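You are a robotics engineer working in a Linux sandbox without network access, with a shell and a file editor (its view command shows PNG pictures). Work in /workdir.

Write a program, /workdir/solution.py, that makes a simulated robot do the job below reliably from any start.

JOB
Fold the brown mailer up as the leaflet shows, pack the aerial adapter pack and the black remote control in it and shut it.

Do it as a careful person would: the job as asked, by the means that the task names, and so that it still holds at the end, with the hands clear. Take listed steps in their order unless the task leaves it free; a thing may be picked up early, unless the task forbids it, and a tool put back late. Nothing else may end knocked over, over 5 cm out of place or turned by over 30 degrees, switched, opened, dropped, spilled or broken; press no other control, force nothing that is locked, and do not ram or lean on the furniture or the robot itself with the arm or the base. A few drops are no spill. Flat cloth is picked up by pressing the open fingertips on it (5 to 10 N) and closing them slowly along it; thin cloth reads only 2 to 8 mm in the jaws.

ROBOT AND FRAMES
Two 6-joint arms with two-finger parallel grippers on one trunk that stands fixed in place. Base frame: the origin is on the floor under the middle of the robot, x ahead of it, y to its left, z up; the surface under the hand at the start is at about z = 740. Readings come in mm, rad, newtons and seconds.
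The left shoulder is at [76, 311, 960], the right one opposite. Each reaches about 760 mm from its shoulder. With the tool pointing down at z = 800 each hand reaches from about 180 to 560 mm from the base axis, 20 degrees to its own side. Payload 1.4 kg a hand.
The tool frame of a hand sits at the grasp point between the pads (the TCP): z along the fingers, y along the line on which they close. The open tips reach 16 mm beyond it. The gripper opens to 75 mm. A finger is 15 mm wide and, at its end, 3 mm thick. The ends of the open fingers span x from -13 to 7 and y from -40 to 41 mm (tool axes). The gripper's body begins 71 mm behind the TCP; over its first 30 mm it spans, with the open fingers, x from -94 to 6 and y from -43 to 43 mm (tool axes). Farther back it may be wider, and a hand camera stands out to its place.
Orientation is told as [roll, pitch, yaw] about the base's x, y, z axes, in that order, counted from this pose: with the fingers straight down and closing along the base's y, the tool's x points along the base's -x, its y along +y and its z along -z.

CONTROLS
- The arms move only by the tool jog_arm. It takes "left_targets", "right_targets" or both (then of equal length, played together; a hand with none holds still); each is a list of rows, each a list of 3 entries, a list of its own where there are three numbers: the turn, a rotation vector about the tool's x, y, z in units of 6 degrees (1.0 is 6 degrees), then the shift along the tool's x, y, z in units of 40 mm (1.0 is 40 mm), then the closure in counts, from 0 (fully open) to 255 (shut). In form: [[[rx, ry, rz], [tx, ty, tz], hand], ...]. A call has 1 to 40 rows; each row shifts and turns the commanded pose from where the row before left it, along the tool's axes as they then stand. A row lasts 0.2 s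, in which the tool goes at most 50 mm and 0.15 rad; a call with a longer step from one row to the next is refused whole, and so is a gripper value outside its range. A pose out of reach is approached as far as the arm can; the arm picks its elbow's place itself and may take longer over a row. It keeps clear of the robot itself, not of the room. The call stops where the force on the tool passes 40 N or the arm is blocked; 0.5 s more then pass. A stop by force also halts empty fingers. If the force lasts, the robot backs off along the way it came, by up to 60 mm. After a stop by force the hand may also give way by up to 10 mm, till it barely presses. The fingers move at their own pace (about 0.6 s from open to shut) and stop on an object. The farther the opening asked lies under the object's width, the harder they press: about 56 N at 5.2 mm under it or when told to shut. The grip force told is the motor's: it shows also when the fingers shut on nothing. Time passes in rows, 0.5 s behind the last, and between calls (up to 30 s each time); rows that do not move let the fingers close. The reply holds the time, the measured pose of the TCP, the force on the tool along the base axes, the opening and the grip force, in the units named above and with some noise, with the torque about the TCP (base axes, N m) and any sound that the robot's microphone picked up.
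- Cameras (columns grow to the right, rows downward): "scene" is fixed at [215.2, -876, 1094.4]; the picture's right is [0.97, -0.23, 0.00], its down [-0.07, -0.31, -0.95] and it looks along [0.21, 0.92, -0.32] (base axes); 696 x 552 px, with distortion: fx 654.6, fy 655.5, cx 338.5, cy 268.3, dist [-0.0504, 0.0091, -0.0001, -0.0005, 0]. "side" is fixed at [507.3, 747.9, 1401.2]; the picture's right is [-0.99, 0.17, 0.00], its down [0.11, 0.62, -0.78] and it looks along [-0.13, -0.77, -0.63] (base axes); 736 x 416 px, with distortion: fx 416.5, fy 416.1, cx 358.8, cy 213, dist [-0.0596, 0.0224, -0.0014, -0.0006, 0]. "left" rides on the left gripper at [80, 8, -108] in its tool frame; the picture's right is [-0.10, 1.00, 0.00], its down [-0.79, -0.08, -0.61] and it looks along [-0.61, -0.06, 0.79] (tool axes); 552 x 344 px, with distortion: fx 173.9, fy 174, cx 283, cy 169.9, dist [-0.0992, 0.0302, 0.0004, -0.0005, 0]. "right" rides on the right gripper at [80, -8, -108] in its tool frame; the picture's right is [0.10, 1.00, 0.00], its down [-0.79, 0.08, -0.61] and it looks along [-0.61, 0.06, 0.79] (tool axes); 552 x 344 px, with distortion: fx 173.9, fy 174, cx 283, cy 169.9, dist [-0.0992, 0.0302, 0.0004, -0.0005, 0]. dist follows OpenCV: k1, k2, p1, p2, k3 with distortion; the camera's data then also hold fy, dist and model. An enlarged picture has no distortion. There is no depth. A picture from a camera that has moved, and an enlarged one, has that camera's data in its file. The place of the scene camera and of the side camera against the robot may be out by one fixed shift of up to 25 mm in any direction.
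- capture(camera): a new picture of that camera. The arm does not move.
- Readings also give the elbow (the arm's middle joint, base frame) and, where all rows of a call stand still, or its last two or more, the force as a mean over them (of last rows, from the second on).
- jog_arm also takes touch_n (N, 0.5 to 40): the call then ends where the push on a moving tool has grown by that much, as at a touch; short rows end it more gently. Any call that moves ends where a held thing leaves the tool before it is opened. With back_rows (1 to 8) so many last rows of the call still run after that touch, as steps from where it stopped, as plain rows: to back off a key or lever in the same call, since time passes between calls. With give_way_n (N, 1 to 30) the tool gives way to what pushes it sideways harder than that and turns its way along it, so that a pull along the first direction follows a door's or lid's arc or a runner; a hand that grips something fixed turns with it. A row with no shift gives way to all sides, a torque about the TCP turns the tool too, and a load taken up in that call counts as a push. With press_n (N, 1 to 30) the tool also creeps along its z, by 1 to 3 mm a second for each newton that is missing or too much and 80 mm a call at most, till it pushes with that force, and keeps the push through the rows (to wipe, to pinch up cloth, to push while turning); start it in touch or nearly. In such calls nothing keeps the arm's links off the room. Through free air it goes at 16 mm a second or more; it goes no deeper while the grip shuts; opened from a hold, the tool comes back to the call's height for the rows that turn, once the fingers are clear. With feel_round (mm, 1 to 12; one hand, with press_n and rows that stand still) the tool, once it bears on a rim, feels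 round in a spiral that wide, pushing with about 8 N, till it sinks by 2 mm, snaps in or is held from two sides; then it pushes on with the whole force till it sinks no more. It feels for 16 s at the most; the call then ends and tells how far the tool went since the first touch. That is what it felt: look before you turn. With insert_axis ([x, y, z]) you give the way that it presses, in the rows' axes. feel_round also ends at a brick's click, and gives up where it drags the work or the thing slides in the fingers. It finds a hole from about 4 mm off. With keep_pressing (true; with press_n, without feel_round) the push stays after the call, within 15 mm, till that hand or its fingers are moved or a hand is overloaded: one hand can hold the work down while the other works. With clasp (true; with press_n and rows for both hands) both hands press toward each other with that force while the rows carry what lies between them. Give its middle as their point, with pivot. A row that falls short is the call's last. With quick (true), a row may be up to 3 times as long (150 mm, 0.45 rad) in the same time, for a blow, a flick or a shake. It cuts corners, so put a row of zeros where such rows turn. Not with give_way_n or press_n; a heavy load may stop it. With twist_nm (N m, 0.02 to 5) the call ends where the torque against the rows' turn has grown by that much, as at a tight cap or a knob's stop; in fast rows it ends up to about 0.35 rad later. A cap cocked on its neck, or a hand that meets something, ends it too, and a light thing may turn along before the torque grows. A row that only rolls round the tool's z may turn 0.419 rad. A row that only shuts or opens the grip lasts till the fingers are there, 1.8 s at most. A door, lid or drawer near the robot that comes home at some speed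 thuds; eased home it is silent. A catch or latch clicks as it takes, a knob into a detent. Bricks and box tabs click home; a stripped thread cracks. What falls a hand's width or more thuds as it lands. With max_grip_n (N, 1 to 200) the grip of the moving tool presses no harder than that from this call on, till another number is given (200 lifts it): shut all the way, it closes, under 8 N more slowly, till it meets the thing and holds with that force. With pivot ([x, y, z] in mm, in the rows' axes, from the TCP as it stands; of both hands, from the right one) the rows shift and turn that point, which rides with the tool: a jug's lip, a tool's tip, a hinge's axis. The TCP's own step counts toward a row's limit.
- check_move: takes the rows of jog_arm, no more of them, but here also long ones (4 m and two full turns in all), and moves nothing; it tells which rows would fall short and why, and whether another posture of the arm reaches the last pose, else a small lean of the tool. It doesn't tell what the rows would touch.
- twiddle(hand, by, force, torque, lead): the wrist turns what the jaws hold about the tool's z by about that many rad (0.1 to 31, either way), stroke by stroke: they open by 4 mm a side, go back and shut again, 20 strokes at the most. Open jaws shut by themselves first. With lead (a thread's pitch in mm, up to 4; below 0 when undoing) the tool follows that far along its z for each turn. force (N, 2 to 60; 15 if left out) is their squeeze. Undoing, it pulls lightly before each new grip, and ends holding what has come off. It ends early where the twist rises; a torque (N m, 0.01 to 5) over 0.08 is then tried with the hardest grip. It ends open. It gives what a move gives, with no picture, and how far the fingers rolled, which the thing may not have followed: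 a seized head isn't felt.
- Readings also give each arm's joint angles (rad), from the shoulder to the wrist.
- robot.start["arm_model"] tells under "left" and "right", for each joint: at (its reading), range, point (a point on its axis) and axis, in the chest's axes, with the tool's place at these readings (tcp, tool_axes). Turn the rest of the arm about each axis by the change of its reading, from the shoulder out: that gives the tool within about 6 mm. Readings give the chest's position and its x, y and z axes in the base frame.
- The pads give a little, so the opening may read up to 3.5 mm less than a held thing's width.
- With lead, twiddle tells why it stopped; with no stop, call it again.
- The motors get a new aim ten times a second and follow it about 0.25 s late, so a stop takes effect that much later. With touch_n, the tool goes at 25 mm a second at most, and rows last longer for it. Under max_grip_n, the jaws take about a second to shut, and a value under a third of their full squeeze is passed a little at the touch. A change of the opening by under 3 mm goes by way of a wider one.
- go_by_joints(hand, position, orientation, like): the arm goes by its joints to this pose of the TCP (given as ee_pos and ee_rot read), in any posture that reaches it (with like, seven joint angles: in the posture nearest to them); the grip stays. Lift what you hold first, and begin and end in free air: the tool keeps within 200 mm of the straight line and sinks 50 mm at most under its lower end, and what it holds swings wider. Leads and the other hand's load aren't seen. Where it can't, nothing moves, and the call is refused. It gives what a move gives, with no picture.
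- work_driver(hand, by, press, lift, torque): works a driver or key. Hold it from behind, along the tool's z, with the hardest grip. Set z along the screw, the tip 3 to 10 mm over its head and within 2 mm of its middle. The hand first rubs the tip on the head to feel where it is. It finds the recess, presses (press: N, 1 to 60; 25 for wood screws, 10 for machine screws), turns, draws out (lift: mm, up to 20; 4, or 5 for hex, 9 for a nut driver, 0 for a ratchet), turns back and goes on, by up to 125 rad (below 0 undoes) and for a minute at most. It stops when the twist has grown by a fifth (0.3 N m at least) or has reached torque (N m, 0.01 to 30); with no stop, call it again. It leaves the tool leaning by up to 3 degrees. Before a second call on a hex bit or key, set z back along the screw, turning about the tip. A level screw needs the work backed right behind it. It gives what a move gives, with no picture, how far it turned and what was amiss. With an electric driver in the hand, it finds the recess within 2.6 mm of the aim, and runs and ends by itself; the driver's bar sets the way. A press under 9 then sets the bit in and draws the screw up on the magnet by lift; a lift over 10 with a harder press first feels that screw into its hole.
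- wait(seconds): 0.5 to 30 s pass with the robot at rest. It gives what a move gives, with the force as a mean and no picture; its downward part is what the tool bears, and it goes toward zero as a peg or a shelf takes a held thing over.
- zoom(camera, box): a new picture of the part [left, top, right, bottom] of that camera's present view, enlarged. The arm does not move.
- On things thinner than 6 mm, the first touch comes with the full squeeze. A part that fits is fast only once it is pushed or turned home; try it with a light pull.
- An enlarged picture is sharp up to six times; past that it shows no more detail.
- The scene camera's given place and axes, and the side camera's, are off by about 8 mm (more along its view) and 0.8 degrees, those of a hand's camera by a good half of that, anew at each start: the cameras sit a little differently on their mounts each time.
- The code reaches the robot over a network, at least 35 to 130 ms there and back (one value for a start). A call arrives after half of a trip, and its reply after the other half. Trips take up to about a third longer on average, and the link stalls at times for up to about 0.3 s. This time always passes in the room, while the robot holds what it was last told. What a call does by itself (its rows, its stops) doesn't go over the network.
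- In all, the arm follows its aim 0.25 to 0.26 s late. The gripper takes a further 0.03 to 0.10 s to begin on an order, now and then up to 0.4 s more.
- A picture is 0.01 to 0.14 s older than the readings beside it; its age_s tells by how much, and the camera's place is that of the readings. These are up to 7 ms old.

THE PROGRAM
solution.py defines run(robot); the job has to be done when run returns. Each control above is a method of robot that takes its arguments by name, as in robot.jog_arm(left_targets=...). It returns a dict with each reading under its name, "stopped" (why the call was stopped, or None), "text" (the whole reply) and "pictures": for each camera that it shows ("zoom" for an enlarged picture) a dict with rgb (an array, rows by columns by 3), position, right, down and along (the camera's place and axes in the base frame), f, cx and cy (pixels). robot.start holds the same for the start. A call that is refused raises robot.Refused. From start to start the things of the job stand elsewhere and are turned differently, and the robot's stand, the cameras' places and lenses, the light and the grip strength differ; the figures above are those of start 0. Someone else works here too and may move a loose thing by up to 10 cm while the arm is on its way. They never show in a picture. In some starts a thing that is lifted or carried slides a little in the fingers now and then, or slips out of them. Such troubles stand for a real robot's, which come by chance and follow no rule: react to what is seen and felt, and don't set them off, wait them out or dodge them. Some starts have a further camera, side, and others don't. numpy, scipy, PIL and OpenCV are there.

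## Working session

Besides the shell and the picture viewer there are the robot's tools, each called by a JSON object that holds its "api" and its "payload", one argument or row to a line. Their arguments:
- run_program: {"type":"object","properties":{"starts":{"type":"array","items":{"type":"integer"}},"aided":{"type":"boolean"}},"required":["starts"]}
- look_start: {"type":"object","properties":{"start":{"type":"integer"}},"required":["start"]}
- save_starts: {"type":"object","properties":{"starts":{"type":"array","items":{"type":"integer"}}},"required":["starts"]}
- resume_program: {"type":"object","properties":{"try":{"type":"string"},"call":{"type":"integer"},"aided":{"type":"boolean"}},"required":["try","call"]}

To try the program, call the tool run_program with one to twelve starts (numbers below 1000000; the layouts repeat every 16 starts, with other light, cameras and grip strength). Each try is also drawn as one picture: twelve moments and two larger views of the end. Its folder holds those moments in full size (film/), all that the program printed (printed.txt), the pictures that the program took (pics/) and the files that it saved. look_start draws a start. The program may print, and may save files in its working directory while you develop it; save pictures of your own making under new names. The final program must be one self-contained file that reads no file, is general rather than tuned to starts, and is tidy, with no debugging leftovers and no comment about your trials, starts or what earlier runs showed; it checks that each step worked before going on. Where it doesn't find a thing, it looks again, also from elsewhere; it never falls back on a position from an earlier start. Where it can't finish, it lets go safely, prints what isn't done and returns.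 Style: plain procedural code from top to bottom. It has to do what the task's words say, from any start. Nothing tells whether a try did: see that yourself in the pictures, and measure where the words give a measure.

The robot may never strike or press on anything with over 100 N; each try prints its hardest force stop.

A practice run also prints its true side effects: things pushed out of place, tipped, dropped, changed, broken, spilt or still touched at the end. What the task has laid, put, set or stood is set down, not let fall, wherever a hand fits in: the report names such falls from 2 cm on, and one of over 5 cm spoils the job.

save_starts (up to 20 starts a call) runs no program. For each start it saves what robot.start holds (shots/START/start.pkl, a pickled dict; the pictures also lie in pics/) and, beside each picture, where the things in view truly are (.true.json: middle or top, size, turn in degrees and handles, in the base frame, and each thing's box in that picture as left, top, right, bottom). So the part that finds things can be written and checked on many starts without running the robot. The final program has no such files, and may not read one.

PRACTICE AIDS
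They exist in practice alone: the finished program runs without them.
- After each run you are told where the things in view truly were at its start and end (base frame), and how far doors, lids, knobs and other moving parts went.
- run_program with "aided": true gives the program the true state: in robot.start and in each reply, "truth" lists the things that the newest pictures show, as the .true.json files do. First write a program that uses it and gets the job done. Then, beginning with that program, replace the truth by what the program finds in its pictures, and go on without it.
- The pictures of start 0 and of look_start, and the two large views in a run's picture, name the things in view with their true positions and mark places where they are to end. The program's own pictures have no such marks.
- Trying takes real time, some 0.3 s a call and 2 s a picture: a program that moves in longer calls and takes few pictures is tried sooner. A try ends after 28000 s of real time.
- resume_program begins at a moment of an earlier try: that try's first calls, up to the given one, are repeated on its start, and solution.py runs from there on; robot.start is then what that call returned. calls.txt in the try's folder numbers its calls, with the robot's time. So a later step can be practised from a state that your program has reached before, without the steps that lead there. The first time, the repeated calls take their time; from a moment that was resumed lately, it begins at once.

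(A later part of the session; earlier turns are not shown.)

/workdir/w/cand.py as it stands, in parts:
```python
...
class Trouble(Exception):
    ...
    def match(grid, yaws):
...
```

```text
truly, parts that move: brown mailer left front ear turns from 90 (shut) to 0 (open) degrees: -0 at the start, -32.9 to 172 on the way, 89.5 at the end; brown mailer front wall turns from 90 (shut) to 0 (open) degrees: 0 at the start, 0 to 150.9 on the way, 88.5 at the end; brown mailer left outer wall turns from 90 (shut) to 0 (open) degrees: -0 at the start, -0 to 90.3 on the way, 89.6 at the end; brown mailer left wall top turns from 90 (shut) to 0 (open) degrees: 0 at the start, -0.1 to 92.3 on the way, 91.1 at the end; brown mailer right lid wing turns from 90 (shut) to 0 (open) degrees: 0 at the start, -0.1 to 172 on the way, 103.2 at the end; brown mailer left inner wall turns from 90 (shut) to 0 (open) degrees: 0 at the start, 0 to 111.5 on the way, 88.2 at the end; brown mailer right back ear turns from 90 (shut) to 0 (open) degrees: 0 at the start, -71.7 to 172 on the way, 89.5 at the end; brown mailer lid turns from 90 (shut) to 0 (open) degrees: -0 at the start, -21.6 to 92.9 on the way, 92.9 at the end
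The mailer is folded, packed and shut.

start 159: the program ran to its end; ended at 634 s after 285 calls; force stops 0; side effects: none; picture: runs/114_start159/film.png
truly, at the start (base frame, mm): brown mailer middle [297.0, -20.0, 741.0], turned -88.0 degrees; aerial adapter pack middle [283.0, -416.0, 750.0], turned 65.0 degrees; brown mailer inside top [301.0, -20.0, 743.0], turned -88.0 degrees; black remote control middle [354.0, 287.0, 749.0], turned -84.0 degrees; brown mailer left outer wall middle [292.0, 105.0, 741.0], turned to -0.0 degrees (shut 90.0, open 0.0); brown mailer left wall top middle [290.0, 140.0, 741.0], turned to 0.0 degrees (shut 90.0, open 0.0); brown mailer left back ear middle [379.0, 99.0, 741.0], turned to 0.0 degrees (shut 90.0, open 0.0); brown mailer left inner wall middle [289.0, 174.0, 741.0], turned to 0.0 degrees (shut 90.0, open 0.0); brown mailer left front ear middle [206.0, 91.0, 741.0], turned to -0.0 degrees (shut 90.0, open 0.0); brown mailer back wall middle [385.0, -16.0, 741.0], turned to -0.0 degrees (shut 90.0, open 0.0); brown mailer left lid wing middle [467.0, 93.0, 741.0], turned to 0.0 degrees (shut 90.0, open 0.0); brown mailer right wall top middle [304.0, -179.0, 741.0], turned to 0.0 degrees (shut 90.0, open 0.0); brown mailer right outer wall middle [303.0, -145.0, 741.0], turned to -0.0 degrees (shut 90.0, open 0.0); brown mailer right inner wall middle [306.0, -214.0, 741.0], turned to 0.0 degrees (shut 90.0, open 0.0); brown mailer front wall middle [210.0, -24.0, 741.0], turned to 0.0 degrees (shut 90.0, open 0.0); brown mailer right front ear middle [216.0, -138.0, 741.0], turned to -0.0 degrees (shut 90.0, open 0.0)
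truly, at the end (base frame, mm): brown mailer middle [441.0, 38.0, 741.0], turned -83.0 degrees; aerial adapter pack middle [446.0, 8.0, 753.0], turned 8.0 degrees; brown mailer inside top [445.0, 38.0, 743.0], turned -83.0 degrees; black remote control middle [443.0, 69.0, 752.0], turned -84.0 degrees; brown mailer left wall top middle [431.0, 127.0, 805.0], turned to 89.3 degrees (shut 90.0, open 0.0); brown mailer left front ear middle [399.0, 124.0, 772.0], turned to 89.5 degrees (shut 90.0, open 0.0); brown mailer left outer wall middle [430.0, 131.0, 773.0], turned to 89.6 degrees (shut 90.0, open 0.0); brown mailer left inner wall middle [431.0, 124.0, 774.0], turned to 90.1 degrees (shut 90.0, open 0.0); brown mailer left lid wing middle [433.0, 114.0, 780.0], turned to 103.3 degrees (shut 90.0, open 0.0); brown mailer left back ear middle [461.0, 131.0, 771.0], turned to 89.5 degrees (shut 90.0, open 0.0); brown mailer right wall top middle [451.0, -52.0, 805.0], turned to 90.0 degrees (shut 90.0, open 0.0); brown mailer right front ear middle [419.0, -55.0, 772.0], turned to 89.5 degrees (shut 90.0, open 0.0); brown mailer lid middle [441.0, 38.0, 802.0], turned to 91.2 degrees (shut 90.0, open 0.0); brown mailer right outer wall middle [451.0, -55.0, 773.0], turned to 89.6 degrees (shut 90.0, open 0.0); brown mailer right inner wall middle [451.0, -48.0, 774.0], turned to 89.3 degrees (shut 90.0, open 0.0); brown mailer right lid wing middle [450.0, -38.0, 780.0], turned to 103.2 degrees (shut 90.0, open 0.0)
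truly, parts that move: brown mailer left outer wall turns from 90 (shut) to 0 (open) degrees: -0 at the start, -0 to 90.3 on the way, 89.6 at the end; brown mailer left wall top turns from 90 (shut) to 0 (open) degrees: 0 at the start, 0 to 90.3 on the way, 89.3 at the end; brown mailer left back ear turns from 90 (shut) to 0 (open) degrees: 0 at the start, -73.3 to 172 on the way, 89.5 at the end; brown mailer left inner wall turns from 90 (shut) to 0 (open) degrees: 0 at the start, 0 to 111.6 on the way, 90.1 at the end; brown mailer left front ear turns from 90 (shut) to 0 (open) degrees: -0 at the start, -30.9 to 172 on the way, 89.5 at the end; brown mailer back wall turns from 90 (shut) to 0 (open) degrees: -0 at the start, -0 to 159.8 on the way, 91.2 at the end; brown mailer left lid wing turns from 90 (shut) to 0 (open) degrees: 0 at the start, 0 to 172 on the way, 103.3 at the end; brown mailer right wall top turns from 90 (shut) to 0 (open) degrees: 0 at the start, 0 to 90.8 on the way, 90 at the end
The mailer is folded, packed and shut.
```

```bash
cd /workdir && cmp solution.py w/final_v5.py && cmp solution.py runs/114_start159/solution.py && cat w/ends.py && python3 w/ends.py 114
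```

```text
import sys,glob
from PIL import Image,ImageDraw
ds=sorted(glob.glob(f'/workdir/runs/{sys.argv[1]}_start*'))
M=Image.new('RGB',(4*400,((len(ds)+3)//4)*400))
for i,d in enumerate(ds):
    L=sorted(glob.glob(d+'/pics/*_left.png'));R=sorted(glob.glob(d+'/pics/*_right.png'))
    x,y=(i%4)*400,(i//4)*400
    M.paste(Image.open(R[-2]).convert('RGB').crop((300,40,552,290)).resize((200,200)),(x,y))
    M.paste(Image.open(L[-2]).convert('RGB').crop((0,40,252,290)).resize((200,200)),(x+200,y))
    M.paste(Image.open(R[-1]).convert('RGB').crop((300,40,552,290)).resize((200,200)),(x,y+200))
    M.paste(Image.open(L[-1]).convert('RGB').crop((0,40,252,290)).resize((200,200)),(x+200,y+200))
    ImageDraw.Draw(M).text((x+4,y+4),d.split('start')[-1],fill=(255,255,0))
M.save('/workdir/w/m.png')
```

View /workdir/w/m.png

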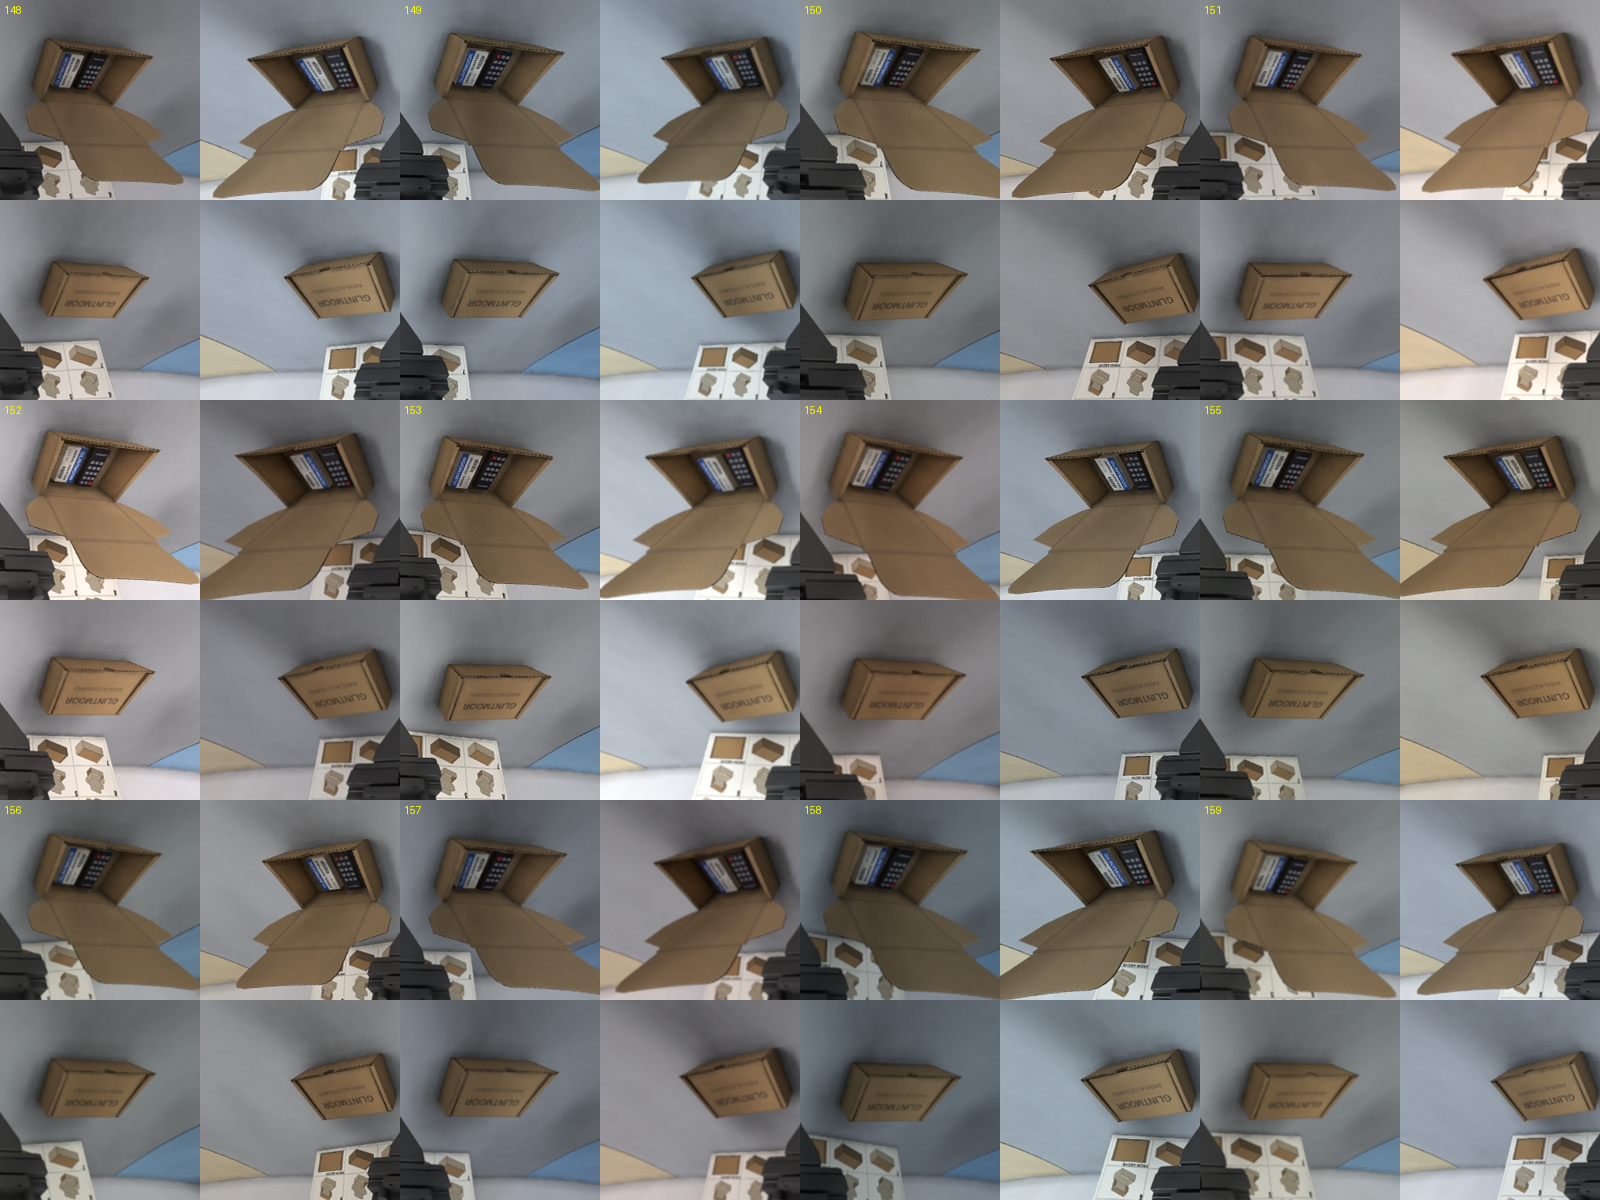

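```bash
cd /workdir && python3 - <<'EOF'
import glob,re
for d in sorted(glob.glob('runs/114_start*')):
    s=''.join({'capture':'c','jog_arm':'j','go_by_joints':'g'}.get(l.split()[-1],'?') for l in open(d+'/calls.txt') if re.match(r'\d',l))
    groups=[len(g) for g in re.findall('c+',s)]
    print(d[-3:],''.join(map(str,groups)),' tail:',s[-78:])
EOF
grep -n -i "start [0-9]\|trial\|run [0-9]\|debug\|truth\|pickle\|open(" solution.py; grep -n "print(" solution.py; head -20 solution.py
```

```text
148 222222221122222222212122  tail: jjjjjjccjcjjjjjjjccjcjjjjjjjccjjjjjjjjjjjjjjjjjjjjjjjjjjjjjjjjjjjjjjjjjjjjjjcc
149 22222222122222222212122  tail: jjjjjjccjcjjjjjjjccjcjjjjjjjccjjjjjjjjjjjjjjjjjjjjjjjjjjjjjjjjjjjjjjjjjjjjjjcc
150 2222222211222222222212112122  tail: jjccjcjcjjjggjjjccjcjjjjjjjccjjjjjjjjjjjjjjjjjjjjjjjjjjjjjjjjjjjjjjjjjjjjjjjcc
151 222222221122222222212122  tail: jjjjjjccjcjjjjjjjccjcjjjjjjjccjjjjjjjjjjjjjjjjjjjjjjjjjjjjjjjjjjjjjjjjjjjjjjcc
152 222222221122222222212122  tail: jjjjjccjcjjjjjjjccjcjjjjjjjccjjjjjjjjjjjjjjjjjjjjjjjjjjjjjjjjjjjjjjjjjjjjjjjcc
153 2222222211122222222212122  tail: jjjjjjccjcjjjjjjjccjcjjjjjjjccjjjjjjjjjjjjjjjjjjjjjjjjjjjjjjjjjjjjjjjjjjjjjjcc
154 22222222111222222222212122  tail: jjjjjjccjcjjjjjjjccjcjjjjjjjccjjjjjjjjjjjjjjjjjjjjjjjjjjjjjjjjjjjjjjjjjjjjjjcc
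155 22222222112222222222212122  tail: jjjjjjccjcjjjjjjjccjcjjjjjjjccjjjjjjjjjjjjjjjjjjjjjjjjjjjjjjjjjjjjjjjjjjjjjjcc
156 22222222122222222212122  tail: jjjjjjccjcjjjjjjjccjcjjjjjjjccjjjjjjjjjjjjjjjjjjjjjjjjjjjjjjjjjjjjjjjjjjjjjjcc
157 22222222112222222222212122  tail: jjjjjccjcjjjjjjjccjcjjjjjjjccjjjjjjjjjjjjjjjjjjjjjjjjjjjjjjjjjjjjjjjjjjjjjjjcc
158 222222221122222222221212122  tail: jjjjjccjcjjjggjjjccjcjjjjjjjccjjjjjjjjjjjjjjjjjjjjjjjjjjjjjjjjjjjjjjjjjjjjjjcc
159 22222222111222222222212122  tail: jjjjjjccjcjjjjjjjccjcjjjjjjjccjjjjjjjjjjjjjjjjjjjjjjjjjjjjjjjjjjjjjjjjjjjjjjcc
1732:            print(f"Stopped, as {trouble}. Not done: {', '.join(name for name, _ in STEPS[i:])}.")
1734:    print("The mailer is folded, packed and shut.")
import re
from contextlib import suppress
from itertools import product

import numpy as np
import cv2
from scipy.spatial.transform import Rotation


# ---------------------------------------------------------------- frames

HANDS = ("left", "right")
SIDE = {"left": 1, "right": -1}
OTHER = {"left": "right", "right": "left"}
TABLE = 740.0
DOWN = np.diag([-1.0, 1.0, -1.0])


def vec(*a):
    return np.array(a, float)
```

```bash
cd /workdir && python3 - <<'EOF'
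import glob,json,re
from PIL import Image,ImageDraw
rows=[]
for s in (150,158):
    d=f'runs/114_start{s}'
    fs=sorted(glob.glob(d+'/pics/*.png'))[-12:-2]
    rows.append(fs)
    print(s,[f.split('/')[-1][:-4] for f in fs])
    L=[l.split() for l in open(d+'/calls.txt') if re.match(r'\d',l)]
    print(' '.join(f'{l[0]}:{l[1]}:{l[-1][0]}' for l in L[-84:-48]))
M=Image.new('RGB',(5*368,4*230))
for r,fs in enumerate(rows):
    for i,f in enumerate(fs):
        x,y=(i%5)*368,(2*r+i//5)*230
        M.paste(Image.open(f).convert('RGB').resize((368,230)),(x,y));ImageDraw.Draw(M).text((x+4,y+4),f.split('start')[1],fill=(255,255,0))
M.save('w/m.png')
EOF
```

```text
150 ['251_right', '260_left', '261_right', '263_left', '265_left', '275_left', '276_right', '278_left', '287_left', '288_right']
213:453.9:c 214:455.6:j 215:458.8:j 216:463.0:j 217:465.2:j 218:466.6:j 219:469.6:j 220:471.3:j 221:471.4:c 222:471.5:c 223:475.9:j 224:475.9:c 225:480.4:j 226:480.4:c 227:482.1:j 228:485.4:j 229:488.8:j 230:489.6:g 231:490.4:g 232:491.9:j 233:494.7:j 234:496.5:j 235:496.6:c 236:496.6:c 237:501.1:j 238:501.2:c 239:502.8:j 240:506.4:j 241:510.0:j 242:512.2:j 243:514.0:j 244:517.1:j 245:518.9:j 246:518.9:c 247:519.0:c 248:523.2:j
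158 ['242_right', '244_right', '253_left', '254_right', '256_left', '266_left', '267_right', '269_left', '278_left', '279_right']
203:463.5:c 204:463.7:c 205:468.3:j 206:468.5:c 207:470.3:j 208:473.5:j 209:477.8:j 210:480.1:j 211:481.5:j 212:484.6:j 213:486.5:j 214:486.6:c 215:486.8:c 216:491.3:j 217:491.5:c 218:493.2:j 219:496.9:j 220:498.9:j 221:499.8:g 222:500.6:g 223:502.1:j 224:504.9:j 225:506.8:j 226:506.9:c 227:507.1:c 228:511.7:j 229:511.9:c 230:513.6:j 231:517.3:j 232:521.4:j 233:523.9:j 234:525.4:j 235:528.4:j 236:530.3:j 237:530.5:c 238:530.6:c
```

View /workdir/w/m.png

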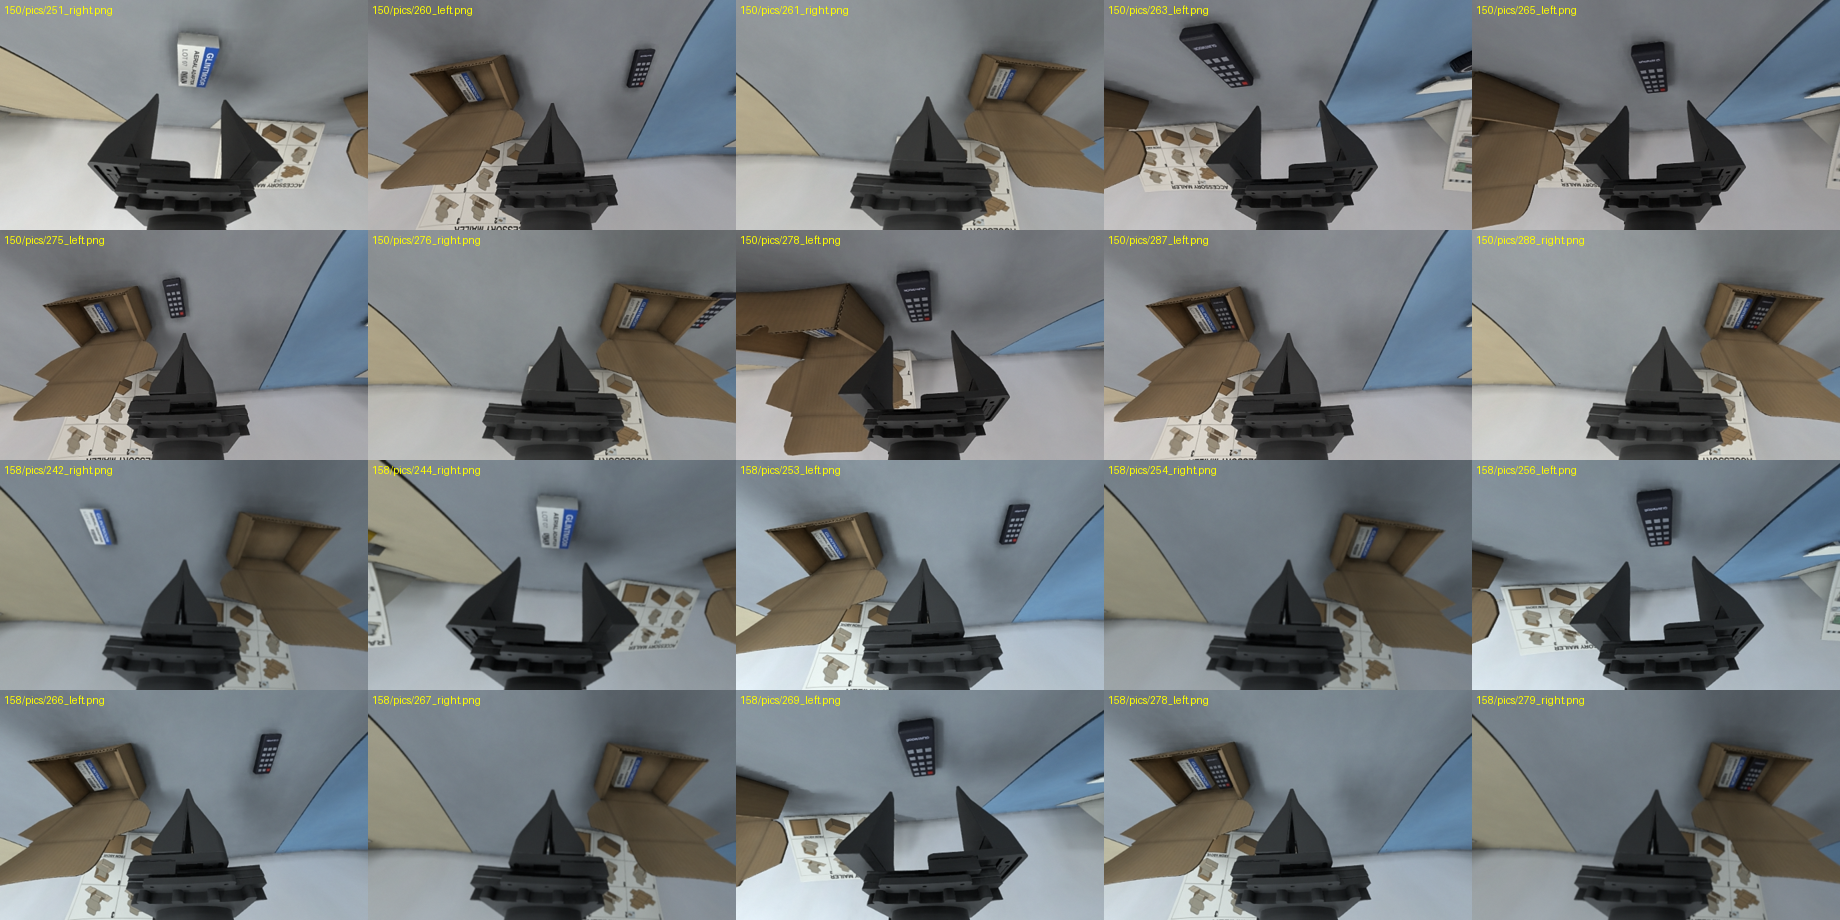

